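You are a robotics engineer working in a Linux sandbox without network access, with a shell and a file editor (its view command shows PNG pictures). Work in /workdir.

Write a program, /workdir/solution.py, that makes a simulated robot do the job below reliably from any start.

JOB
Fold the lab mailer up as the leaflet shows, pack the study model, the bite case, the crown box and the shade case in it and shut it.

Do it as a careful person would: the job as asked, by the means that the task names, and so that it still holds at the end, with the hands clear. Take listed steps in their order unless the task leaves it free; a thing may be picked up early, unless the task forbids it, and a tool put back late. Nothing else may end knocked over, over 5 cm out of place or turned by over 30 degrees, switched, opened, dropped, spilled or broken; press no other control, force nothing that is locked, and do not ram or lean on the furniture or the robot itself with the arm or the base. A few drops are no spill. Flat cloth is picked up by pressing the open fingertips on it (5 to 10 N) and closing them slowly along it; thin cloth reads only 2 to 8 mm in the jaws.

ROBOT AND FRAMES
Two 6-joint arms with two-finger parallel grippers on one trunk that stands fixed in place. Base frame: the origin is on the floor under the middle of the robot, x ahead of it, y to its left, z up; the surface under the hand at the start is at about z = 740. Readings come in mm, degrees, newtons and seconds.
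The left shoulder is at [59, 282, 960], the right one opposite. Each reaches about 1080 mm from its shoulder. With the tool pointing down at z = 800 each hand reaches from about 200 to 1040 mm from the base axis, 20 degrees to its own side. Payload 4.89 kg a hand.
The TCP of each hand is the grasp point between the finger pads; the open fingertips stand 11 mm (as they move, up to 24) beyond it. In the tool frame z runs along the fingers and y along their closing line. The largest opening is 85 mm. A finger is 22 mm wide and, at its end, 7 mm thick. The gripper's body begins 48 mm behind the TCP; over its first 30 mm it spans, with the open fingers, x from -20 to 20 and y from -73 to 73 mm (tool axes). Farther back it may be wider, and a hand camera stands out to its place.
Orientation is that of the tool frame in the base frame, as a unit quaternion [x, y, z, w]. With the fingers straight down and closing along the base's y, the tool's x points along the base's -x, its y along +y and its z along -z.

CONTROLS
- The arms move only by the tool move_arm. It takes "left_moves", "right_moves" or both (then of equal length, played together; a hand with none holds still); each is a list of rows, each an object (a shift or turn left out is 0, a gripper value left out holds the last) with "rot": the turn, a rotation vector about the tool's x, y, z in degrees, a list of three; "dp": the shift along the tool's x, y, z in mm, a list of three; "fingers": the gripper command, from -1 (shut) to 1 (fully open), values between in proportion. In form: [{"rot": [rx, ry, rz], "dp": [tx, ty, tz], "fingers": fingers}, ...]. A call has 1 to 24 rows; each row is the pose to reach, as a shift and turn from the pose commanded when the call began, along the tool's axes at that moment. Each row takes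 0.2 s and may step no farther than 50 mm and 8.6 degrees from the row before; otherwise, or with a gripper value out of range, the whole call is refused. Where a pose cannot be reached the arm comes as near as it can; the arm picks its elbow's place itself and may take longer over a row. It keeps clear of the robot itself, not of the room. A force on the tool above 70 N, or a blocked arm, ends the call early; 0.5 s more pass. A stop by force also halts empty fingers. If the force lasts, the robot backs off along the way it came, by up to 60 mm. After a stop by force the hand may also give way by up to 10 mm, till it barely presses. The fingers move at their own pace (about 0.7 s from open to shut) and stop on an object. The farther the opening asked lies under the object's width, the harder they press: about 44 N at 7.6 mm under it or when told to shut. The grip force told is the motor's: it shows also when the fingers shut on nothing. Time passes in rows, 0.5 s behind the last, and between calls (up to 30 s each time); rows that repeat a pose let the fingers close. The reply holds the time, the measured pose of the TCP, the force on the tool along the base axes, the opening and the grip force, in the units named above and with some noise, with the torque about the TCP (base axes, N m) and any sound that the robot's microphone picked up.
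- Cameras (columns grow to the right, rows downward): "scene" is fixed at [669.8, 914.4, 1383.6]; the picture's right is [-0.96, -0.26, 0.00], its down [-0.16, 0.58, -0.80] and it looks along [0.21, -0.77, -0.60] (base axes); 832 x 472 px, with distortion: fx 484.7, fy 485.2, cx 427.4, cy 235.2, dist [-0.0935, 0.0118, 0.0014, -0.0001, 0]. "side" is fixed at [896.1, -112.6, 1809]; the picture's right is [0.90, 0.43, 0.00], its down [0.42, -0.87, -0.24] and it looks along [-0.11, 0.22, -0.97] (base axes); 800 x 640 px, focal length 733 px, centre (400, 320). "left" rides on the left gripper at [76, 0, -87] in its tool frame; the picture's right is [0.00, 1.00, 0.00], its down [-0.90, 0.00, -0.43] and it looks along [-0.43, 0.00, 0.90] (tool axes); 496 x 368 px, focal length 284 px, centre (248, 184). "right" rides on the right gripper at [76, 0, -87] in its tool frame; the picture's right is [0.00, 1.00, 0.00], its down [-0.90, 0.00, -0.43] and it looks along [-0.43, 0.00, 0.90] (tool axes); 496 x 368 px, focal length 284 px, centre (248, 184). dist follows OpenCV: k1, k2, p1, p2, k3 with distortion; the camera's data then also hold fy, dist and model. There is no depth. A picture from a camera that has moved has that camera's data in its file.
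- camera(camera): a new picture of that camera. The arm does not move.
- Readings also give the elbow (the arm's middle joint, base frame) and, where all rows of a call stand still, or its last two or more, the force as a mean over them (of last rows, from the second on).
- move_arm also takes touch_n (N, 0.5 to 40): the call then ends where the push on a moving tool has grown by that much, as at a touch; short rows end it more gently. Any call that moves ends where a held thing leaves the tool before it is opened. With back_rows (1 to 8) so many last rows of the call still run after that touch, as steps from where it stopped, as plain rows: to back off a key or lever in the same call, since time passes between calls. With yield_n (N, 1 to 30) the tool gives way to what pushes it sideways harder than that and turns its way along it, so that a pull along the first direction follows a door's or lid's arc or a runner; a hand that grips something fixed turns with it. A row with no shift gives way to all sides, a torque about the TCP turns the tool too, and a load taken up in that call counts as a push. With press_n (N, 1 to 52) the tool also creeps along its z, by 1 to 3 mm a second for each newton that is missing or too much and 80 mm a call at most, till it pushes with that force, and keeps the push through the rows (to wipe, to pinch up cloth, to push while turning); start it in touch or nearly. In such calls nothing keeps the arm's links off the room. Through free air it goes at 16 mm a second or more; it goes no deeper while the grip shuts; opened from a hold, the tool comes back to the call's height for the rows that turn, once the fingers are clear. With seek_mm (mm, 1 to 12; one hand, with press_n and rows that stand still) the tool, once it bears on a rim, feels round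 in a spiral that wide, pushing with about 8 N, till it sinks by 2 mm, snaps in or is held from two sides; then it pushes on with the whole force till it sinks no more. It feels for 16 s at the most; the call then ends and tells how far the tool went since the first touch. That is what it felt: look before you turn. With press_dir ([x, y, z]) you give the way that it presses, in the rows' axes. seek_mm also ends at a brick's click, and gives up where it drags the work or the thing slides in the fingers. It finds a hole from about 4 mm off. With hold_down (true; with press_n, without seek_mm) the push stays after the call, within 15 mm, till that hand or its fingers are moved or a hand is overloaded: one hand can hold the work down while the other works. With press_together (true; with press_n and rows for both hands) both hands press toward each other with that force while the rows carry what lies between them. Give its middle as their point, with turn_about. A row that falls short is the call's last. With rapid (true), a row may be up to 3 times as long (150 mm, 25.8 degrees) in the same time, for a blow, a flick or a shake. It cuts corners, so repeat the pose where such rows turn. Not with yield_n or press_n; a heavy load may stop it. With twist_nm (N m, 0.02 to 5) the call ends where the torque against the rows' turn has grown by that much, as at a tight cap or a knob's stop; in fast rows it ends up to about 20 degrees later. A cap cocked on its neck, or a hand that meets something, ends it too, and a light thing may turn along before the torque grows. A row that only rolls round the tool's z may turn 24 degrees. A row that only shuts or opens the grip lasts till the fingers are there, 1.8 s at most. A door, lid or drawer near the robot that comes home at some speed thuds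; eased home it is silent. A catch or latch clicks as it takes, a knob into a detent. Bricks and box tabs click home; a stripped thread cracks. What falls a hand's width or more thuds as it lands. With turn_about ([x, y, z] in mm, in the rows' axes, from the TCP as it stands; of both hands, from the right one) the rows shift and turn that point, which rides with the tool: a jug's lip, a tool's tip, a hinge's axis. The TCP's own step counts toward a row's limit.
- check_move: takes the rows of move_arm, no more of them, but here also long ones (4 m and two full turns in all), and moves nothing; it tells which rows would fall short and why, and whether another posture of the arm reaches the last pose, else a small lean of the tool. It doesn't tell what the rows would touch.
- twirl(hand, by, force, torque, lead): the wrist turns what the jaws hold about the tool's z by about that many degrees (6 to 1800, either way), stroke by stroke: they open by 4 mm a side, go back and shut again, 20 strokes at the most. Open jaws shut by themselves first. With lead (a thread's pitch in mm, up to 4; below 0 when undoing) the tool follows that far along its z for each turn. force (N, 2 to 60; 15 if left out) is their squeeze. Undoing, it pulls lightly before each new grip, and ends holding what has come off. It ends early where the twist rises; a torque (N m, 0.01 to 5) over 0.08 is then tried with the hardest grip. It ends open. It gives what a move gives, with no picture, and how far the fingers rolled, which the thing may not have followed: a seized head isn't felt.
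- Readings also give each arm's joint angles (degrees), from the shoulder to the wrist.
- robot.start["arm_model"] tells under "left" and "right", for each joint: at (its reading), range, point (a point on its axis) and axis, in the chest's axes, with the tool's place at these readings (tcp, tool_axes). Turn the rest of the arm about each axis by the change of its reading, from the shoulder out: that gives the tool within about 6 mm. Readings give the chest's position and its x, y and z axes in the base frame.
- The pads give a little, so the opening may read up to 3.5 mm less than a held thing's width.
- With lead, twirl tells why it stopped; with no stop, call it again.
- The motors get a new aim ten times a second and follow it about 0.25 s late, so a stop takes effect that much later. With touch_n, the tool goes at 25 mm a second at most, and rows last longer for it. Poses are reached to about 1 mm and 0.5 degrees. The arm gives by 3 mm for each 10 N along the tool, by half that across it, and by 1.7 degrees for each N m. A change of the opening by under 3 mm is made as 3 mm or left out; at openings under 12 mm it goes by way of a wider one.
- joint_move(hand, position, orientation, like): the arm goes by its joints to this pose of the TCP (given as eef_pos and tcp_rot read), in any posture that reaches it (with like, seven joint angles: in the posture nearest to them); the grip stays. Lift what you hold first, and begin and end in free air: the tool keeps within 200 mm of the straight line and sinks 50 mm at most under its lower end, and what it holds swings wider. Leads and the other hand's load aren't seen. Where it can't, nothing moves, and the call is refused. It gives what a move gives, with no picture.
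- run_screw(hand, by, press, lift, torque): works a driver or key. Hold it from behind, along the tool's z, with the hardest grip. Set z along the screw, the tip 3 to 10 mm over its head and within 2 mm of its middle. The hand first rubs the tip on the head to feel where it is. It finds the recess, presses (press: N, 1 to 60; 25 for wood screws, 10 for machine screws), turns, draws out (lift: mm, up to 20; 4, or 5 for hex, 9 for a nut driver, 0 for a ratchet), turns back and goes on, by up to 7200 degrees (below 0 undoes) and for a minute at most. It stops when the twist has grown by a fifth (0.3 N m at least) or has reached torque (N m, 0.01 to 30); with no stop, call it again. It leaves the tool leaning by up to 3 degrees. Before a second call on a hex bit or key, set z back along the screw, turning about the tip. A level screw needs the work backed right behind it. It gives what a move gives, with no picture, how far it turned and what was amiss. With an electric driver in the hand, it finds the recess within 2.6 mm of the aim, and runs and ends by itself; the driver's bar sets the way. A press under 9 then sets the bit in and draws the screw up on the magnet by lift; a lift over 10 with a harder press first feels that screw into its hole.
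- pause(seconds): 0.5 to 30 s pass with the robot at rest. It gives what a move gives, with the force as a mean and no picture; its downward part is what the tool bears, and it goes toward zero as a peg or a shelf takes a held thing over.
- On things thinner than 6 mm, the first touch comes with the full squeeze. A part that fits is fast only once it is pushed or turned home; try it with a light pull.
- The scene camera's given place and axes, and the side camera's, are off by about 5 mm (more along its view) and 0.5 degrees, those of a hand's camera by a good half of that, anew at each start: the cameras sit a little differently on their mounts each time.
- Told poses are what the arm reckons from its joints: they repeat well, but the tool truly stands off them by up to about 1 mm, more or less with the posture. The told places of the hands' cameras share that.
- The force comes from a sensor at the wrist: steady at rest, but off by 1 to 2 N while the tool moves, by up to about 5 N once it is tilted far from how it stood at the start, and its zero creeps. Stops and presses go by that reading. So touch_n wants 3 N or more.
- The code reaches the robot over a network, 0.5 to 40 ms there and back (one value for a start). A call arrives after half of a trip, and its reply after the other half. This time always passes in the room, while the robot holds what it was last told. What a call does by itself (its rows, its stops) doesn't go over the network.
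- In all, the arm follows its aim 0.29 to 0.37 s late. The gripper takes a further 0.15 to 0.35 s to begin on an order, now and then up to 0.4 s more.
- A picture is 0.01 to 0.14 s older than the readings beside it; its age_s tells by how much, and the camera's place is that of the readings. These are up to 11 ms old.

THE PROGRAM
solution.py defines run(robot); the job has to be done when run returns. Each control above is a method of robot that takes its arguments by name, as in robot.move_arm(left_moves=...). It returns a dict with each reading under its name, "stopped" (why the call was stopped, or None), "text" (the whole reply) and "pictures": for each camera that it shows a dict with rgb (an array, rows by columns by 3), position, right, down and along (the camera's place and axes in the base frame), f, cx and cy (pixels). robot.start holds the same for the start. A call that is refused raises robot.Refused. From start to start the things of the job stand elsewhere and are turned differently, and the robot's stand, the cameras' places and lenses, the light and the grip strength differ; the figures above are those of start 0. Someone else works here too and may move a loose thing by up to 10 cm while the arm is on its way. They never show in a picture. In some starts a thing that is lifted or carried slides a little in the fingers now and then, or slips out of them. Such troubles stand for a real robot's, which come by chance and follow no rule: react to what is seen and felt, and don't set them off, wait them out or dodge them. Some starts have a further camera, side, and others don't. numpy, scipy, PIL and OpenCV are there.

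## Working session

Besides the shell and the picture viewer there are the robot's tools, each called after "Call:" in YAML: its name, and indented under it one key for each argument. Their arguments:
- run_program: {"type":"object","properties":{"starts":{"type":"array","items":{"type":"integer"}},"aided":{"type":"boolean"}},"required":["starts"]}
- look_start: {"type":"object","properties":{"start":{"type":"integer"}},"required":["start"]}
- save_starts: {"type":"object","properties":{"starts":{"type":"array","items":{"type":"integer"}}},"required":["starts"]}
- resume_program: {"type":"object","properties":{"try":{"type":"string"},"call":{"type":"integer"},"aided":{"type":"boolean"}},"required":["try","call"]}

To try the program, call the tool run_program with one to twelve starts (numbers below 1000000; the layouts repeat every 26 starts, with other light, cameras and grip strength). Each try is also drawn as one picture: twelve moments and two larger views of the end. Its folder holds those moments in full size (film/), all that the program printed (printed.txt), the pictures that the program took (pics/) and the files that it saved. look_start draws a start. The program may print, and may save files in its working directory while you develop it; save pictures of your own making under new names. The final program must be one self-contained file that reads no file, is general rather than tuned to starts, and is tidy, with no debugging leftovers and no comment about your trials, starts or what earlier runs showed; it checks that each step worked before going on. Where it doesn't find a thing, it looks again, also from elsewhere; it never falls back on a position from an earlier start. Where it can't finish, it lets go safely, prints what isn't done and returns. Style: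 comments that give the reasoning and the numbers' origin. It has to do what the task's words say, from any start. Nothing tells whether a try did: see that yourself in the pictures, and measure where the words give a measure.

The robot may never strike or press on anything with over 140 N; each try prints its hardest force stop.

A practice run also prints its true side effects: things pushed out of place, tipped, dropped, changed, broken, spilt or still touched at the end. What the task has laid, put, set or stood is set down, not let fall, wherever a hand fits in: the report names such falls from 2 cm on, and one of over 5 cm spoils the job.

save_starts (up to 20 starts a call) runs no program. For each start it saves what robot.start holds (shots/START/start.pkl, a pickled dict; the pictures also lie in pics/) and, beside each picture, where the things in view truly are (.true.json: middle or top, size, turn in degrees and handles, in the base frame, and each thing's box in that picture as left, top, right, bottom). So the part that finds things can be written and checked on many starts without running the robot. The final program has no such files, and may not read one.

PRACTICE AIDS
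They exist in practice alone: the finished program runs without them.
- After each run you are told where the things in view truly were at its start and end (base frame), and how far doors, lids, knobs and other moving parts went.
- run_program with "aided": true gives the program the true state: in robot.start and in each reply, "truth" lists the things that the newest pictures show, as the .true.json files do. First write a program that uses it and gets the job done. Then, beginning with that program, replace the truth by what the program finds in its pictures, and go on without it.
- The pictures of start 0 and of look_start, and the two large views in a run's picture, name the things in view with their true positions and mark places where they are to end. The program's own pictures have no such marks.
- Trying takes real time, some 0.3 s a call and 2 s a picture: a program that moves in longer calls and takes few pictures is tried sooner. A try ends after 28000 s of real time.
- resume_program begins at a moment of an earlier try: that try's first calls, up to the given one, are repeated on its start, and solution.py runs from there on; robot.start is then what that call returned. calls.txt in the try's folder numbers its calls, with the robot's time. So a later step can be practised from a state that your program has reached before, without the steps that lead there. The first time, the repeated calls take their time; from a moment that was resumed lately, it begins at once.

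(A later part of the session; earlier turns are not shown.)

```bash
cd /workdir && cat mk.sh && wc -l src/* && cat src/a_geo.py src/b_see.py
```

```text
#!/bin/bash
cd /workdir; (cat src/*.py; for f in "$@"; do cat dev/$f.py; done) > solution.py; python -m py_compile solution.py
  221 src/a_geo.py
  376 src/b_see.py
  144 src/c_rig.py
  115 src/d_slide.py
  320 src/e_fold.py
   87 src/f_grip.py
  280 src/g_job.py
 1543 total
import re

import cv2
import numpy as np
from scipy.spatial.transform import Rotation

X, Y, UP = np.eye(3)
HANDS = ("left", "right")
TABLE = 740.0


class Trouble(Exception):
    """A step has not worked."""


# ------------------------------------------------------------------ geometry

def cos(a):
    return np.cos(np.radians(a))


def sin(a):
    return np.sin(np.radians(a))


def unit(v):
    v = np.asarray(v, float)
    return v / np.linalg.norm(v, axis=-1, keepdims=True)


def wrap(a, period=360):
    return (a + period / 2) % period - period / 2


def span(a, b, step):
    return np.linspace(a, b, int(np.ceil(abs(b - a) / step)) + 1)


def turn(axis, a):
    return cv2.Rodrigues(np.radians(a) * np.asarray(axis, float))[0]


def pose(p, R=np.eye(3)):
    T = np.eye(4)
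    T[:3, :3], T[:3, 3] = R, p
    return T


def shift(T, d):
    return pose(T[:3, 3] + d, T[:3, :3])


def apply(T, points):
    return np.asarray(points, float) @ T[:3, :3].T + T[:3, 3]


def lying(p, z=TABLE):
    """The frame of a thing that lies at p = (x, y, yaw)."""
    return pose([p[0], p[1], z], turn(UP, p[2]))


def axes(z, x):
    """The orientation with this z axis whose x axis is nearest to x."""
    z = unit(z)
    x = unit(x - z * (np.asarray(x) @ z))
    return np.stack([x, np.cross(z, x), z], 1)


def apart(A, B):
    """Distance and angle between two poses."""
    angle = Rotation.from_matrix(A[:3, :3].T @ B[:3, :3]).magnitude()
    return np.array([np.linalg.norm(A[:3, 3] - B[:3, 3]), np.degrees(angle)])


def between(A, B, t):
    r = Rotation.from_matrix(A[:3, :3].T @ B[:3, :3]).as_rotvec(degrees=True)
    return pose(A[:3, 3] * (1 - t) + B[:3, 3] * t, A[:3, :3] @ turn(r, t))


def sides(polygon):
    polygon = np.asarray(polygon, float)
    return zip(polygon, np.roll(polygon, -1, 0))


def dots(a, b, step):
    """Points about a step apart on the line from a to b, clear of its ends."""
    n = max(1, round(np.linalg.norm(b - a) / step))
    return a + (b - a) * (np.arange(n)[:, None] + 0.5) / n


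def reach(opening):
    """How far the fingertips stand beyond the TCP: they swing on links of 57.5 mm."""
    return np.sqrt(57.5 ** 2 - (opening / 2 - 5.8) ** 2) - 33.2


# ---------------------------------------------------------------- the mailer
# Box frame: origin on the table under the middle of the base, x along the base, the front wall at
# -y, the lid at +y. Side -1 is the left hand's. The measures are those of the flat blank, taken
# from pictures of it. A crease counts 0 degrees when flat and 90 when shut.

HALF_CARD = 1.4
SIDE = {-1: "left", 1: "right"}


def cut_blank():
    """Panels as name: (parent, point on the crease, axis of the crease, convex outline)."""
    def rect(x0, x1, y0, y1):
        return np.array([(x0, y0), (x1, y0), (x1, y1), (x0, y1)])

    tuck = [(82.8, 227), (82.8, 262), (79, 273.5), (71, 280.5), (60, 282.7)]
    ear = np.array([(95, 60), (143.5, 60), (147.7, 64.5), (147.7, 100), (122.5, 114), (95, 116)])
    wing = np.array([(87, 120.5), (99.5, 123), (109.5, 129), (120, 139), (130, 152), (139.5, 168),
                     (139.5, 203.4), (87, 221.4)])
    panels = {
        "base": (None, (0, 0), X, rect(-98.3, 98.3, -56.5, 56.5)),
        "front wall": ("base", (0, -56.5), -X, rect(-95, 95, -117.7, -56.5)),
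        "back wall": ("base", (0, 56.5), X, rect(-95, 95, 56.5, 117.4)),
        "lid": ("back wall", (0, 117.4), X, rect(-87, 87, 117.4, 227)),
        "tuck flap": ("lid", (0, 227), X, np.array(tuck + [(-x, y) for x, y in tuck[::-1]])),
    }
    for s, side in SIDE.items():
        for name, parent, x, outline in (
                ("front ear", "front wall", 95, ear * (1, -1)),
                ("back ear", "back wall", 95, ear),
                ("lid wing", "lid", 87, wing),
                ("outer wall", "base", 98.3, rect(98.3, 159.3, -58.2, 58.2)),
                ("wall top", f"{side} outer wall", 159.3, rect(159.3, 166.1, -54, 54)),
                ("inner wall", f"{side} wall top", 166.1,
                 np.array([(166.1, -54), (226, -51), (226, 51), (166.1, 54)]))):
            panels[f"{side} {name}"] = (parent, (s * x, 0), -s * Y, outline * (s, 1))
    return panels


PANELS = cut_blank()
NUMBER = {name: i for i, name in enumerate(PANELS)}
FLAT = dict.fromkeys([*PANELS, "x", "y", "yaw"], 0.0)


def inside(outline, points):
    side = np.array([(points - a) @ ((b - a)[::-1] * (1, -1)) for a, b in sides(outline)])
    return (side > 0).all(0) | (side < 0).all(0)


def rim_marks():
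    """Marks along all panels' sides: the panel, the place, the outward normal, and the crease that
    runs there (-1 on a cut edge)."""
    marks = []
    for i, (name, (_, _, _, outline)) in enumerate(PANELS.items()):
        for a, b in sides(outline):
            normal = unit([b[1] - a[1], a[0] - b[0], 0])
            normal *= np.sign(normal[:2] @ (a - outline.mean(0)))
            crease = -1
            for j, (other, (parent, point, axis, _)) in enumerate(PANELS.items()):
                if parent and name in (other, parent) and np.allclose(np.subtract([a, b], point) @ axis[1::-1], 0):
                    crease = j
            # The thumb notch takes the middle of the front wall's rim.
            marks += [(i, (*p, 0), normal, crease) for p in dots(a, b, 5) if name != "front wall" or abs(p[0]) > 12]
    return [np.array(column) for column in zip(*marks)]


RIM_PANEL, RIM_PLACE, RIM_NORMAL, RIM_CREASE = rim_marks()


def panel_frames(state):
    """Where each panel stands; state holds x, y, yaw and the creases' angles by panel name."""
    frames = {None: lying([state["x"], state["y"], state["yaw"]], TABLE + HALF_CARD)}
    for name, (parent, point, axis, _) in PANELS.items():
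        R, p = turn(axis, state[name]), np.array([*point, 0])
        frames[name] = frames[parent] @ pose(p - R @ p, R)
    return np.array([frames[name] for name in PANELS])


def behind_card(frames, eye, points):
    """Which points a panel hides from the eye."""
    hidden = np.zeros(len(points), bool)
    for T, (_, _, _, outline) in zip(frames, PANELS.values()):
        e, q = (eye - T[:3, 3]) @ T[:3, :3], (points - T[:3, 3]) @ T[:3, :3]
        through = np.flatnonzero(q[:, 2] * np.sign(e[2]) < -HALF_CARD - 0.3)
        hit = e[:2] + (q[through, :2] - e[:2]) * (e[2] / (e[2] - q[through, 2:]))
        hidden[through] |= inside(outline, hit)
    return hidden


# ------------------------------------------------------------------ the things

def case_shape(length, width, height):
    """Points round a case: corners of 7 mm radius, the edges of lid and bottom eased by 2 mm."""
    return np.array([((length / 2 - 7) * np.sign(cos(a)) + r * cos(a), (width / 2 - 7) * np.sign(sin(a)) + r * sin(a), z)
                     for a in np.arange(0.1, 360, 22.47) for r, z in ((5, 0), (7, 3), (7, height - 3), (5, height))])


def model_shape():
    """Points round the study model's lit parts: the top of its D-shaped plinth, and the teeth."""
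    half = [(29 * cos(a) ** 0.92, 12 - 38 * sin(a), 12) for a in range(0, 90, 12)]
    half += [(22 + 7 * cos(a), 19 + 7 * sin(a), 12) for a in range(0, 91, 30)]
    half += [(24, 14, 24), (24, 7, 24), (20, -4, 24), (13, -14, 24), (5, -19, 24)]
    return np.array([(s * x, y, z) for x, y, z in half for s in (1, -1)])


class Thing:
    """size: length, width and height. colour: hue, and the range of its saturation. period: the
    turn after which it looks the same. spot: its place in the box.

    The jaws close along its length, grip_y from its middle, on faces that are face_top high, with
    the fingertips' lowest corner at tip. In the box the wrist leans to the front by lean, so that
    the hand clears the upright lid, and toward the middle by tilt, so that it clears the side wall.
    """

    def __init__(self, size, colour, period, spot, grip, slant, shape=None):
        self.size, self.colour, self.period, self.spot = size, colour, period, spot
        (self.grip_y, self.face_top, self.tip), (self.lean, self.tilt) = grip, slant
        self.shape = case_shape(*size) if shape is None else shape


# The wide things go to the back first, the narrow ones in front of them.
THINGS = {
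    "study model": Thing((58, 52, 26), (49, 0.25, 0.31), 360, (-37, 21), (11, 13, 3.5), (18, 11), model_shape()),
    "bite case": Thing((56, 44, 24), (270, 0.17, 0.5), 180, (39, 25), (0, 24, 8), (20, 8)),
    "shade case": Thing((56, 26, 18), (28, 0.28, 0.8), 180, (-32, -26), (0, 18, 5), (6, 6)),
    "crown box": Thing((36, 36, 20), (127, 0.17, 0.5), 90, (39, -21), (0, 20, 6), (6, 5)),
}


# -------------------------------------------------------------------- seeing

class Camera:
    """What is learnt about a hand camera: how it sits off its told place, and its white."""

    def __init__(self):
        self.error = np.zeros(6)
        self.white = None


class Picture:
    def __init__(self, shot, camera, tool, opening):
        self.camera, self.tool = camera, tool
        self.told = pose(shot["position"], np.stack([shot["right"], shot["down"], shot["along"]], 1))
        self.f = shot["f"]
        self.centre = np.array([shot["cx"], shot["cy"]]) - 0.5
        self.raw = cv2.GaussianBlur(shot["rgb"].astype("f4"), (0, 0), 0.7)
        self.maps = {}
        # The hand's own fingers, from pad to knuckle to body, with a margin for the camera's error.
        self.free = np.ones(self.raw.shape[:2], "u1")
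        y, z = opening / 2, reach(opening)
        finger = [(13, y - 2, z + 2), (13, y + 10, z + 2), (13, y - 2, z - 38), (17, y + 30, z - 44),
                  (20, 73, -60), (20, y - 12, -48)]
        for s in (1, -1):
            corners = self.project(apply(tool, [(i * a, s * b, c) for a, b, c in finger for i in (1, -1)]))
            cv2.fillConvexPoly(self.free, cv2.convexHull(corners.astype("i4")), 0)
        self.free = cv2.erode(self.free, np.ones((7, 7)), borderValue=0)

    @property
    def rgb(self):
        """Colours on a scale where the flat card is (1, 1, 1)."""
        white = self.camera.white
        return self.raw / np.float32(np.percentile(self.raw, 95) if white is None else white)

    @property
    def frame(self):
        return self.told @ pose(self.camera.error[:3], turn(self.camera.error[3:], 1))

    def project(self, points):
        T = self.frame
        q = (points - T[:3, 3]) @ T[:3, :3]
        return self.f * q[..., :2] / np.maximum(q[..., 2:], 1) + self.centre

    def onto_level(self, pixel, z):
        T = self.frame
        ray = T[:3, :3] @ [*(pixel - self.centre), self.f]
        return T[:3, 3] + ray * (z - T[2, 3]) / ray[2]

    def shows(self, pixels):
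        return sample(self.free, pixels, 0) > 0

    def unlike(self, colour):
        """How far each pixel lies from a colour in the plane of hue and saturation, which shade leaves alone."""
        if colour not in self.maps:
            rgb, (hue, low, high) = self.rgb, colour
            chroma = rgb @ np.exp(1j * np.radians(np.array([0, 120, 240]) - hue)) / (rgb.max(2) + 0.04)
            self.maps[colour] = abs(chroma - np.clip(chroma.real, low, high)).astype("f4")
        return self.maps[colour]


def sample(image, pixels, outside=None):
    """The image's values at (column, row) positions."""
    grid = pixels.reshape(len(pixels), -1, 2).astype("f4")
    border = cv2.BORDER_REPLICATE if outside is None else cv2.BORDER_CONSTANT
    values = cv2.remap(image, grid, None, cv2.INTER_LINEAR, borderMode=border, borderValue=outside or 0)
    return values.reshape(pixels.shape[:-1] + image.shape[2:])


def each(frames, points):
    return np.einsum("nij,nj->ni", frames[:, :3, :3], points)


class CardView:
    """The mailer's rims that a picture should show in a given state, and how they look there.

    Faces that look up are lit and end in a step down in red. Upright faces are about as dark as
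    the table, but their cut edge is a line of brown and black flutes: a valley in blue.
    """

    def __init__(self, picture, state):
        self.picture, self.image = picture, picture.rgb
        frames, eye = panel_frames(state), picture.frame[:3, 3]
        T, is_cut = frames[RIM_PANEL], RIM_CREASE < 0
        place, out, face = each(T, RIM_PLACE) + T[:, :3, 3], each(T, RIM_NORMAL), T[:, :3, 2]
        sight = unit(eye - place)
        facing = (face * sight).sum(1)
        lit = (np.sign(facing) * face[:, 2] > 0.6) & (abs(facing) > 0.25)
        # A lit face makes no step at its cut edge where more card lies behind it.
        lit &= ~is_cut | ~behind_card(frames, eye, eye + 2 * (place + 5 * out - eye))
        # A lit face is followed along its own rim, a cut edge along its middle. The outside of a
        # crease stands half a card beyond its axis.
        offset = HALF_CARD * ((np.sign(facing) * lit)[:, None] * UP + ~is_cut[:, None] * RIM_NORMAL)
        place += each(T, offset)
        pixel = picture.project(place)
        run = picture.project(place + np.cross(out, face)) - pixel
        across = unit(run[:, ::-1] * (1, -1) + 1e-9)
        across *= np.sign(((picture.project(place + out) - pixel) * across).sum(1, keepdims=True))
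        band = 2 * HALF_CARD * abs(((picture.project(place + face) - pixel) * across).sum(1))
        bend = np.array([state[name] for name in PANELS])[RIM_CREASE]
        use = np.where(lit, is_cut | (bend > 60) & (facing < 0), is_cut & ((out * sight).sum(1) > 0) & (band > 1.2))
        use &= picture.shows(pixel) & (np.linalg.norm(run, axis=1) > 0.25) & ~behind_card(frames, eye, place)
        self.panel, self.local, self.lit = RIM_PANEL[use], (RIM_PLACE + offset)[use], lit[use]
        self.across, self.run, self.band = across[use], run[use], band[use]

    def pixels(self, state):
        T = panel_frames(state)[self.panel]
        return self.picture.project(each(T, self.local) + T[:, :3, 3])

    def contrast(self, pixels):
        """How much the picture looks like each mark's rim at these positions (marks x offsets x 2)."""
        gap = (np.where(self.lit, 0, self.band / 2) + 1.3)[:, None, None] * self.across[:, None]
        # Three samples along the rim even out the flutes, which are about 8 mm apart.
        inner, middle, outer = (sum(sample(self.image, pixels + k * gap + j * self.run[:, None]) / 3
                                    for j in (-2.7, 0, 2.7)) for k in (-1, 0, 1))
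        red, blue = np.array([inner, middle, outer])[..., 0], np.array([inner, middle, outer])[..., 2]
        warmth = (red - blue) / (red + 0.1)

        def dip(c):
            return 0.75 * np.minimum(c[0], c[2]) + 0.25 * np.maximum(c[0], c[2]) - c[1]

        return np.where(self.lit[:, None], np.maximum((red[0] - red[2]) / (red[0] + 0.2), (warmth[0] - warmth[2]) / 2),
                        np.maximum(dip(blue) / (dip(blue) + blue[1] + 0.2), dip(-warmth)))


CLEAR_RIM = 0.08


def find_rims(view, state, radius):
    """Per mark: its pixel, how far across it the rim is found, and how clearly (0 to 1)."""
    pixels = view.pixels(state)
    if not len(pixels):
        return pixels, np.zeros(0), np.zeros(0)
    offsets = np.arange(-radius - 0.5, radius + 0.6, 0.5)
    c = view.contrast(pixels[:, None] + offsets[:, None] * view.across[:, None])
    peak = (c[:, 1:-1] >= c[:, :-2]) & (c[:, 1:-1] > c[:, 2:])
    merit = peak * np.minimum(c[:, 1:-1], 3 * CLEAR_RIM) / (1 + (offsets[1:-1] / radius) ** 2)
    row, k = np.arange(len(c)), merit.argmax(1) + 1
    before, top, after = c[row, k - 1], c[row, k], c[row, k + 1]
    fine = np.clip(0.25 * (after - before) / np.maximum(2 * top - before - after, 1e-6), -0.25, 0.25)
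    return pixels, offsets[k] + fine, peak[row, k - 1] * np.clip(top / CLEAR_RIM - 0.4, 0, 1)


def fit(View, pictures, state, doubt, radii=(8, 5, 3, 2, 2), calibrate=False, parts=None):
    """Refines the entries of state that doubt names (with their likely errors) until the model's
    rims lie on the pictures'. With calibrate, the cameras' errors are refined along with them."""
    state = dict(state)
    unknown = [(state, key, state[key], doubt[key]) for key in doubt]
    if calibrate:
        # The mounts are off by about 3 mm, more along the view, and by 0.3 degrees.
        for camera in {picture.camera for picture in pictures}:
            unknown += [(camera.error, k, 0, s) for k, s in enumerate((4, 4, 8, 0.5, 0.5, 0.5))]
    for radius in radii:
        rows = [np.diag([1 / s for _, _, _, s in unknown])]
        misses = [np.array([(first - store[key]) / s for store, key, first, s in unknown])]
        for picture in pictures:
            view = View(picture, state)
            pixels, offset, clear = find_rims(view, state, radius)
            if parts is not None:
                clear *= np.isin(view.panel, parts)
            slopes = []
            for store, key, _, _ in unknown:
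                store[key] += 0.01
                slopes.append(((view.pixels(state) - pixels) * view.across).sum(1) / 0.01)
                store[key] -= 0.01
            rows.append(np.transpose(slopes) * clear[:, None])
            misses.append(offset * clear)
        A, b, step = np.concatenate(rows), np.concatenate(misses), np.zeros(len(unknown))
        # Least squares, reweighted so that marks that caught a wrong edge drop out.
        for scale in np.geomspace(radius, max(0.6, radius / 4), 6):
            weight = 1 / (1 + ((b - A @ step) / scale) ** 2)
            weight[:len(unknown)] = 1
            step = np.linalg.lstsq(A * weight[:, None], b * weight, rcond=None)[0]
        for (store, key, _, _), change in zip(unknown, step):
            store[key] += change
    return state


def agreement(View, pictures, state, radius=1.5):
    """Per mark in view: its part, and how well the pictures confirm it (0 to 1)."""
    views = [View(picture, state) for picture in pictures]
    return (np.concatenate([view.panel for view in views]),
            np.concatenate([find_rims(view, state, radius)[2] for view in views]))


POSE = ("x", "y", "yaw")


def place_of(state):
    return np.array([state[key] for key in POSE])


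def same_place(a, b):
    return np.hypot(a["x"] - b["x"], a["y"] - b["y"]) < 4


def plan_grid(step, z, x=(420, 1250), y=(-520, 720)):
    """Points at height z all over the table, indexed [y, x]."""
    xs, ys = np.meshgrid(np.arange(*x, step), np.arange(*y, step))
    return np.dstack([xs, ys, np.full(xs.shape, z)])


def plan(pictures, feature, grid):
    """The mean of a feature over the pictures that show each point of a grid, else NaN."""
    total, count = np.zeros((2, *grid.shape[:2]))
    for picture in pictures:
        pixels = picture.project(grid)
        seen = picture.shows(pixels)
        total += seen * sample(feature(picture), pixels)
        count += seen
    return np.where(count > 0, total / np.maximum(count, 1), np.nan)


def search_card(pictures, state, parts=range(len(PANELS))):
    """The mailer's likeliest place anywhere on the table, by the rims of those parts that still lie
    flat, or else by the tops of the rolled walls."""
    frames = panel_frames({**state, "x": 0, "y": 0, "yaw": 0})[RIM_PANEL]
    place, out = each(frames, RIM_PLACE) + frames[:, :3, 3], each(frames, RIM_NORMAL)
    use = (RIM_CREASE < 0) & (place[:, 2] < TABLE + 3) & (frames[:, 2, 2] > 0.9) & np.isin(RIM_PANEL, parts)
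    if use.sum() < 20:
        use = np.isin(RIM_PANEL, [NUMBER[f"{side} wall top"] for side in HANDS]) & (frames[:, 2, 2] < -0.9)
    if not use.any():
        return state
    step = 3
    grid = plan_grid(step, place[use, 2].mean() + HALF_CARD)
    slopes = 0
    for picture in pictures:
        slope = np.nan_to_num(np.gradient(cv2.GaussianBlur(plan([picture], lambda p: p.rgb[..., 0], grid), (5, 5), 1)))
        slopes = slopes + slope[::-1] / (np.hypot(*slope) + 0.03)
    spectra = np.fft.rfft2([cv2.GaussianBlur(s / np.maximum(1, np.hypot(*slopes)), (0, 0), 1.2) for s in slopes], (420, 280))
    found = []
    # With the lid up, these rims look the same from either end, so the last known yaw decides.
    for yaw in state["yaw"] + (np.arange(-180, 180, 2) if state["back wall"] < 20 else np.arange(-60, 61, 2)):
        R = turn(UP, yaw)
        column, row, _ = np.round(place[use] @ R.T / step).astype(int).T
        stencil = np.zeros((2, 420, 280))
        stencil[:, row, column] = -(out[use] @ R.T).T[:2]
        match = np.fft.irfft2((spectra * np.fft.rfft2(stencil).conj()).sum(0))[:grid.shape[0], :grid.shape[1]]
        found.append((match.max(), *grid.reshape(-1, 3)[match.argmax(), :2], yaw))
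    return {**state, **dict(zip(POSE, max(found)[1:]))}


def learn_white(pictures, state):
    """The flat blank is the white that all colours are measured against."""
    spots = apply(lying(place_of(state)), [(x, y, 0) for x in range(-80, 81, 20) for y in range(-100, 261, 20)])
    for camera in {picture.camera for picture in pictures}:
        seen = [(p, p.project(spots)) for p in pictures if p.camera is camera]
        camera.white = np.percentile(np.concatenate([sample(p.raw, at)[p.shows(at)] for p, at in seen]), 70, axis=0)


def find_edge(pictures):
    """x of the table's front edge, where the blue top gives way to the floor; None if not seen.

    From in front of the edge its blue face would pass for the top, so only looks from above count.
    """
    grid = plan_grid(1, TABLE, (450, 750), (-200, 600))[::4]
    steps = []
    for picture in pictures:
        blue = plan([picture], lambda p: (p.rgb[..., 2] - p.rgb[..., 0]) / (p.rgb[..., 2] + 0.1), grid)
        step = np.full(blue.shape, np.nan)
        step[:, 2:-2] = blue[:, 4:] - blue[:, :-4]
        steps.append(np.where(grid[..., 0] < picture.frame[0, 3], step, np.nan))
    steps = np.concatenate(steps).T
    rise = np.array([np.nanmedian(s) if np.isfinite(s).sum() > 40 else 0 for s in steps])
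    return grid[0, rise.argmax(), 0] if rise.max() > 0.06 else None


YELLOW = (49, 0.4, 0.9)


def find_tray(pictures):
    """The tray's middle, yaw and half sizes, or None if it isn't wholly in view."""
    step = 2
    grid = plan_grid(step, TABLE + 8, y=(-480, 720))
    yellow = (plan(pictures, lambda p: p.unlike(YELLOW), grid) < 0.09).astype("u1")
    outlines, _ = cv2.findContours(yellow, cv2.RETR_EXTERNAL, cv2.CHAIN_APPROX_SIMPLE)
    if not outlines:
        return None
    middle, size, yaw = cv2.minAreaRect(max(outlines, key=lambda o: cv2.contourArea(cv2.convexHull(o))))
    if min(size) * step < 135:
        return None
    return np.array([*(grid[0, 0, :2] + step * np.array(middle)), yaw, *(step * np.array(size) / 2)])


class ThingView:
    """The outline that a picture should show of a thing: its colour ends there."""

    def __init__(self, picture, state):
        thing = THINGS[state["name"]]
        self.picture, self.image = picture, picture.unlike(thing.colour)
        corners = picture.project(apply(self.frame(state), thing.shape)).astype("f4")
        hull = cv2.convexHull(corners, returnPoints=False)[:, 0]
        hull = np.append(hull, hull[0])
        way = np.append(0, np.linalg.norm(np.diff(corners[hull], axis=0), axis=1).cumsum())
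        self.local = np.transpose([np.interp(np.arange(60) * way[-1] / 60, way, c) for c in thing.shape[hull].T])
        pixel = picture.project(apply(self.frame(state), self.local))
        across = unit((np.roll(pixel, 1, 0) - np.roll(pixel, -1, 0))[:, ::-1] * (1, -1) + 1e-9)
        across *= np.sign(((pixel - pixel.mean(0)) * across).sum(1, keepdims=True))
        use = picture.shows(pixel)
        use &= ~behind_card(panel_frames(state["box"]), picture.frame[:3, 3], apply(self.frame(state), self.local))
        self.local, self.across, self.panel = self.local[use], across[use], np.zeros(use.sum(), int)

    @staticmethod
    def frame(state):
        return lying(place_of(state), state["z"])

    def pixels(self, state):
        """Blur spreads a colour over the outline by a pixel or so; swell allows for that."""
        return self.picture.project(apply(self.frame(state), self.local)) + state["swell"] * self.across

    def contrast(self, pixels):
        gap = 1.5 * self.across[:, None]
        inner, outer = sample(self.image, pixels - gap), sample(self.image, pixels + gap)
        return outer - inner - np.maximum(0, inner - 0.25)


def score(View, pictures, state, radius=1.5):
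    """The share of a model's marks that the pictures confirm; few marks in view count against it."""
    return (lambda clear: clear.sum() / (len(clear) + 5))(agreement(View, pictures, state, radius)[1])


def search_thing(picture, name, z, edge, box):
    """The best match for a thing that stands at height z anywhere on the table, with its score."""
    thing, pictures, step = THINGS[name], [picture], 2
    # The card's brown cut edges would pass for orange or plaster.
    rims = CardView(picture, box)
    for pixel in rims.pixels(box)[~rims.lit]:
        cv2.circle(picture.free, pixel.round().astype(int), 5, 0, -1)
    grid = plan_grid(step, z + thing.shape[:, 2].mean(), (edge, edge + 500), (-520, 620))
    like = np.nan_to_num(np.clip(1.3 - plan(pictures, lambda p: p.unlike(thing.colour), grid) / 0.1, 0, 1))
    # A blob of the thing's size that stands out from its surroundings.
    radius = np.sqrt(thing.size[0] * thing.size[1]) / 2 / step
    blob = cv2.GaussianBlur(like, (0, 0), 0.7 * radius) - 0.7 * cv2.GaussianBlur(like, (0, 0), 1.6 * radius)
    best = (0, None)
    for _ in range(3):
        row, column = np.unravel_index(blob.argmax(), blob.shape)
        if blob[row, column] < 0.06 or best[0] > 0.8:
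            break
        cv2.circle(blob, (column, row), int(2 * radius), 0, -1)
        for yaw in range(0, thing.period, 30):
            state = dict(box=box, name=name, x=grid[row, column, 0], y=grid[row, column, 1], z=z, yaw=yaw, swell=0)
            state = fit(ThingView, pictures, state, dict(x=10, y=10, yaw=40, swell=0.4), (8, 6, 5, 4, 3, 2))
            best = max(best, (score(ThingView, pictures, state, 2), state), key=lambda pair: pair[0])
    return best


def family(name):
    """Indices of a panel and of all that hang on it."""
    names = [name]
    for other, (parent, *_) in PANELS.items():
        names += [other] * (parent in names)
    return [NUMBER[n] for n in names]


def sweep(pictures, state, name, angles):
    """The angle of one crease at which its panels fit the pictures best."""
    def merit(angle):
        panel, clear = agreement(CardView, pictures, {**state, name: angle}, 2)
        return (clear[np.isin(panel, family(name))] - 0.3).sum()

    return {**state, name: max(angles, key=merit)}


def measure_mailer(pictures, state, worked, search):
    """The mailer's place from the panels that were left alone, then the angles of the creases that
    were worked, from the base outward. With search, the place in state is not trusted."""
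    steady = [i for i in NUMBER.values() if not any(i in family(name) for name in worked)]
    if search:
        state = search_card(pictures, state, steady)
    state = fit(CardView, pictures, state, dict(x=10, y=10, yaw=4), (14, 10) * search + (8, 5, 3, 2), parts=steady)
    for name in worked:
        # The back wall carries the lid, whose end moves by 4 mm a degree.
        state = sweep(pictures, state, name, range(0, 125, 1 if name == "back wall" else 2))
    doubt = {name: 4 if name in worked else 0.7 for name in PANELS if state[name] > 20}
    return fit(CardView, pictures, state, {"x": 1, "y": 1, "yaw": 0.5, "lid": 1, **doubt}, (3, 2, 2))
```

```bash
cd /workdir && cat src/c_rig.py src/d_slide.py
```

```text
# -------------------------------------------------------------------- moving

DOWN = axes(-UP, -X)
# The upright axes of the arms' first joints, as x + iy.
SHOULDERS = {"left": 60 + 420j, "right": 60 - 420j}


def tip(p, R, point=(0, 0, reach(0))):
    """The tool pose that puts a point of the tool (the shut fingertips, unless told) at p."""
    return pose(np.asarray(p, float) - R @ point, R)


def spread(p, R, opening):
    """The waypoint at which the open fingertips stand on either side of p."""
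    return tip(p, R, (0, 0, reach(opening))), opening


def viewpoint(target, distance, yaw=0, pitch=0, off_axis=17):
    """The tool pose from which the camera sees the target off_axis from the fingers' direction.

    17 degrees is the middle of the part of the picture that the fingers leave free.
    """
    R = turn(UP, yaw) @ turn(-Y, pitch) @ DOWN
    return tip(target, R, (76 - distance * sin(off_axis), 0, distance * cos(off_axis) - 87))


def within_reach(hand, T):
    """T, drawn toward the shoulder as far as the arm's length demands."""
    wrist = apply(T, (0, 0, -250))
    out = complex(*wrist[:2]) - SHOULDERS[hand]
    excess = abs(out) - np.interp(wrist[2], [1020, 1150, 1250, 1350], [905, 885, 858, 812])
    back = -out / abs(out) * max(0, excess)
    return shift(T, (back.real, back.imag, 0))


class Rig:
    """The two arms. Poses are given in self.frame; a waypoint is a pose, an opening, or a pair of both."""

    def __init__(self, robot):
        self.robot, self.reading = robot, robot.start
        self.frame = np.eye(4)
        self.aim = {hand: self.measured(hand) for hand in HANDS}
        self.opening = {hand: self.width(hand) for hand in HANDS}
        self.cameras = {hand: Camera() for hand in HANDS}
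        self.pressing = set()
        self.carrying = False
        self.clicks = 0

    def measured(self, hand):
        return pose(self.reading[hand + "_eef_pos"], Rotation.from_quat(self.reading[hand + "_tcp_rot"]).as_matrix())

    def width(self, hand):
        return self.reading[hand + "_grip_width"]

    def holds(self, hand):
        return self.reading[hand + "_grasp_force"] > 8 and self.width(hand) > 1.5

    def at(self, hand):
        return np.linalg.inv(self.frame) @ self.aim[hand]

    def rows(self, hand, path):
        """A path as rows of move_arm. An opening is sent only once, as each new order may reopen the jaws."""
        start, rows = np.linalg.inv(self.aim[hand]), []
        for T, opening in path:
            step = start @ T
            rows.append({"dp": step[:3, 3].tolist(),
                         "rot": Rotation.from_matrix(step[:3, :3]).as_rotvec(degrees=True).tolist()})
            if abs(opening - self.opening[hand]) > 0.01:
                rows[-1]["fingers"] = float(np.clip(opening / 42.5 - 1, -1, 1))
            self.aim[hand], self.opening[hand] = T, opening
        return rows

    def play(self, paths, **options):
        """Runs paths of (pose in the base frame, opening), one pair a row. Tells whether a touch ended them."""
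        while all(paths.values()):
            moves = {hand + "_moves": self.rows(hand, path[:24]) for hand, path in paths.items()}
            self.reading = self.robot.move_arm(**moves, **options)
            text, why, done = self.reading["text"], self.reading["stopped"] or "", 24
            self.clicks += len(re.findall(r"heard:.*click", text))
            short = [float(n) for pair in re.findall(r"short by ([\d.]+) mm and ([\d.]+) deg", text) for n in pair]
            if why or short or "press_n" in options:
                self.aim.update({hand: self.measured(hand) for hand in paths})
            if max(short, default=0) > 8:
                raise Trouble("a pose is out of the arm's reach")
            if "as much as was asked" in why:
                return True
            if "left the tool" in why and not self.carrying:
                # Card leaves the jaws by design. The arm runs two rows behind; the rest of the path
                # goes on from there, with its openings sent anew.
                done = max(1, int(re.search(r"row (\d+)", why)[1]) - 2)
                self.opening.update({hand: -1 for hand, path in paths.items() if path[done:]})
            elif why:
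                raise Trouble(f"the arm {why}")
            paths = {hand: path[done:] for hand, path in paths.items()}
        return False

    def go(self, ways, step=40, hold=0, **options):
        """Takes each hand through its waypoints, by at most step mm and 8 degrees a row; hold rows follow at rest."""
        for hand in self.pressing & set(ways):
            # Under a press the arm has given by up to 15 mm, so its aim lies that much lower than it stands.
            self.pressing.remove(hand)
            self.play({hand: [(shift(self.aim[hand], z * UP), self.opening[hand]) for z in (6, 12, 18, 22, 22, 22)]})
            self.aim[hand] = self.measured(hand)
        ways = {hand: way if isinstance(way, list) else [way] for hand, way in ways.items()}
        paths, last = {hand: [] for hand in ways}, {hand: (self.aim[hand], self.opening[hand]) for hand in ways}
        for k in range(max(map(len, ways.values()))):
            ahead = {hand: self.complete(way[min(k, len(way) - 1)], *last[hand]) for hand, way in ways.items()}
            n = int(max(max(apart(last[hand][0], ahead[hand][0]) / (step, 8)) for hand in ways) - 1e-6) + 1
            for hand, (T, opening) in ahead.items():
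                paths[hand] += [(between(last[hand][0], T, (i + 1) / n), opening) for i in range(n)]
            last = ahead
        return self.play({hand: path + [last[hand]] * hold for hand, path in paths.items()}, **options)

    def complete(self, waypoint, T, opening):
        if isinstance(waypoint, tuple):
            return self.frame @ waypoint[0], waypoint[1]
        return (T, waypoint) if np.isscalar(waypoint) else (self.frame @ waypoint, opening)

    def feel(self, ways, step=5):
        """Goes slowly where nothing should be in the way, and stops if something is."""
        if self.go(ways, step, touch_n=8):
            raise Trouble("a finger met something on its way down")

    def press(self, hand, force, stay=True):
        """Presses straight down; with stay, until that hand is moved again."""
        if stay:
            self.pressing.add(hand)
        self.play({hand: [(self.aim[hand], self.opening[hand])] * 4}, press_n=force, hold_down=stay,
                  press_dir=(-UP @ self.aim[hand][:3, :3]).tolist())

    def wait(self, seconds):
        self.reading = self.robot.pause(seconds=seconds)

    def picture(self, hand):
        shot = self.robot.camera(camera=hand)["pictures"][hand]
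        return Picture(shot, self.cameras[hand], self.measured(hand), self.width(hand))

    def look(self, hand, T):
        """A picture with open fingers from a pose in the base frame."""
        self.go({hand: (np.linalg.inv(self.frame) @ within_reach(hand, T), 85)}, hold=2)
        self.aim[hand] = self.measured(hand)
        return self.picture(hand)


# ------------------------------------------------- bringing the blank to the edge
# Nothing gets under flat card on a bare top, so the blank is folded where it hangs over the table's
# front edge. A finger that presses on it slips, as the table grips it just as well; so two shut
# fingertips stand on the table in opposite nooks of its outline and carry it between them.

# Where a fingertip, 13 by 22 mm at the card's height, touches both rims of a nook.
NOOKS = {"front": (147.7 + 7, -58.2 - 11), "back": (147.7 + 7, 58.2 + 11), "tuck": (82.8 + 6.5, 227 + 11)}
# Pairs of (nook, side) for the left and the right hand.
CAGES = [(("front", s), (other, -s))[::k] for other in ("back", "tuck") for s in SIDE for k in (1, -1)]
# This pair only pushes toward the robot, but it stays on the table to the last and squares the blank up.
PUSHER = (("back", -1), ("back", 1))


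def nook(name, s, play=0):
    x, y = NOOKS[name]
    return np.array([s * (x + play), y + np.sign(y) * play, 0])


def placed(places, points):
    """Points of the blank (n x 2) when it lies at the places (... x 3), as x + iy."""
    return places[..., :1] + 1j * places[..., 1:2] + np.exp(1j * np.radians(places[..., 2:])) * (points[:, :2] @ (1, 1j))


def plan_route(start, goal, edge, tray):
    """A way for the blank in up to three legs, as a list of (places, cage)."""
    rim = RIM_PLACE[RIM_CREASE < 0][::7]
    tips = np.array([nook(*corner, 3) for cage in CAGES for corner in cage])
    shoulders = np.array(list(SHOULDERS.values()))

    def over(excess):
        return np.maximum(excess, 0)

    def off_tray(z):
        z = (z - complex(*tray[:2])) * np.exp(-1j * np.radians(tray[2]))
        return np.maximum(abs(z.real) - tray[3], abs(z.imag) - tray[4])

    def rate(routes):
        """Each route's cost, and its best cage for each leg."""
        places = routes[:, :-1, None] + np.diff(routes, axis=1)[:, :, None] * np.linspace(0, 1, 9)[:, None]
        card = placed(places, rim)
        way = abs(np.diff(card, axis=2))
        # The blank goes a short way, keeps off the tray and the back of the table, where other
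        # things stand, and has its weight (58 mm behind the base's middle) well on the top.
        cost = 0.1 * way.sum(2).max(-1).sum(1) + 20 * over(margin - off_tray(card).min((1, 2, 3)))
        cost += 0.1 * (way * over(card.real[:, :, 1:] - edge - 400)).sum((1, 2)).max(-1)
        cost += 20 * over(edge + 45 - placed(places, 58 * Y[None]).real.min((1, 2, 3)))
        cost += 2 * over(edge - 100 - card.real.min((1, 2, 3)))
        # The fingertips stay within reach, off the tray and clear of the other arm, and one that
        # has left the top doesn't run back against its edge.
        finger = placed(places, tips).reshape(*places.shape[:3], -1, 2)
        arm, other = finger - shoulders, finger[..., ::-1] - shoulders
        gap = abs(other - np.clip((other / arm).real, 0, 1) * arm)
        bad = over(abs(arm) - 890) + over(210 - gap) + over(35 - off_tray(finger)) + over(finger.real - edge - 390)
        back = over(np.diff(finger.real, axis=2)) * (finger.real[:, :, :-1] < edge + 18)
        leg = 10 * (bad.max(2) + back.sum(2)).sum(-1)
        change = 60 * (1 - np.eye(len(CAGES)))
        total = leg[:, 0, :, None, None] + leg[:, 1, None, :, None] + leg[:, 2, None, None] + change[..., None] + change
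        choice = np.unravel_index(total.reshape(len(routes), -1).argmin(1), total.shape[1:])
        return cost + total.min((1, 2, 3)), np.transpose(choice)

    # The two places on the way are found by a random search that narrows round the best routes.
    margin = min(25, off_tray(placed(start, rim)).min())
    random, best = np.random.default_rng(0), np.linspace(start, goal, 4)[None]
    for i in range(30):
        trials = best[random.integers(len(best), size=250)]
        trials[:, 1:3] += random.normal(size=(250, 2, 3)) * (70, 70, 35) * 0.88 ** i
        routes = np.concatenate([best, trials])
        cost, cages = rate(routes)
        best = routes[np.argsort(cost)[:20]]
    cages = cages[cost.argmin()]
    cuts = [0, *np.flatnonzero(np.diff(cages)) + 1, 3]
    return [(best[0, i:j + 1], CAGES[cages[i]]) for i, j in zip(cuts, cuts[1:])]


def carry_blank(rig, confirm, places, cage):
    """Takes the blank through the places. Here and below, confirm() is a last look before the first touch."""
    rig.frame = np.eye(4)
    middle = lying((places[0] + places[-1]) / 2)
    # Each camera faces its own shoulder, so that the wrists keep within their range.
    turns = [axes(-UP, Y * np.sign(apply(np.linalg.inv(middle), (SHOULDERS[hand].real, SHOULDERS[hand].imag, 0))[1]
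                                   - nook(*corner)[1])) for hand, corner in zip(HANDS, cage)]

    def both(*steps):
        return {hand: [(lying(place) @ tip(nook(*corner, play) + z * UP, R), 0) for place, play, z in steps]
                for hand, corner, R in zip(HANDS, cage, turns)}

    # A fingertip that floats rides up on the card; aimed 1.5 mm into the table it bears on it with 3 N.
    low, play = -1.5, 0 if cage == PUSHER else 1.5
    rig.go(both((places[0], 9, 70)), hold=2)
    confirm()
    rig.go(both((places[0], 9, 12)))
    rig.go(both((places[0], 9, low)), step=4, hold=2)
    rig.go(both((places[0], play, low)), step=4)
    for a, b in zip(places, places[1:]):
        rig.go(both(*[(p, play, low) for p in np.linspace(a, b, int(abs(b - a)[2] / 3) + 2)[1:]]), step=10)
    rig.go(both((places[-1], play, low), (places[-1], play + 4, 0), (places[-1], play + 4, 60)), step=20)


def drag_box(rig, confirm, box, goal):
    """Pinches the front wall, beside its notch, and slides the box to another place."""
    grip = panel_frames(box)[NUMBER["front wall"]] @ tip((45, -96, 0), axes(Y, X))
    moved = lying(goal) @ np.linalg.inv(lying(place_of(box))) @ grip
    rig.frame = np.eye(4)
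    rig.go({"right": (shift(grip, 90 * UP), 36)}, hold=2)
    confirm()
    rig.go({"right": shift(grip, 25 * UP)})
    rig.feel({"right": grip})
    rig.go({"right": 0}, hold=2)
    if not rig.holds("right"):
        raise Trouble("the front wall is not between the fingers")
    rig.go({"right": moved}, step=12, hold=1)
    rig.go({"right": 36}, hold=1)
    rig.go({"right": shift(rig.at("right"), 50 * UP)})
```

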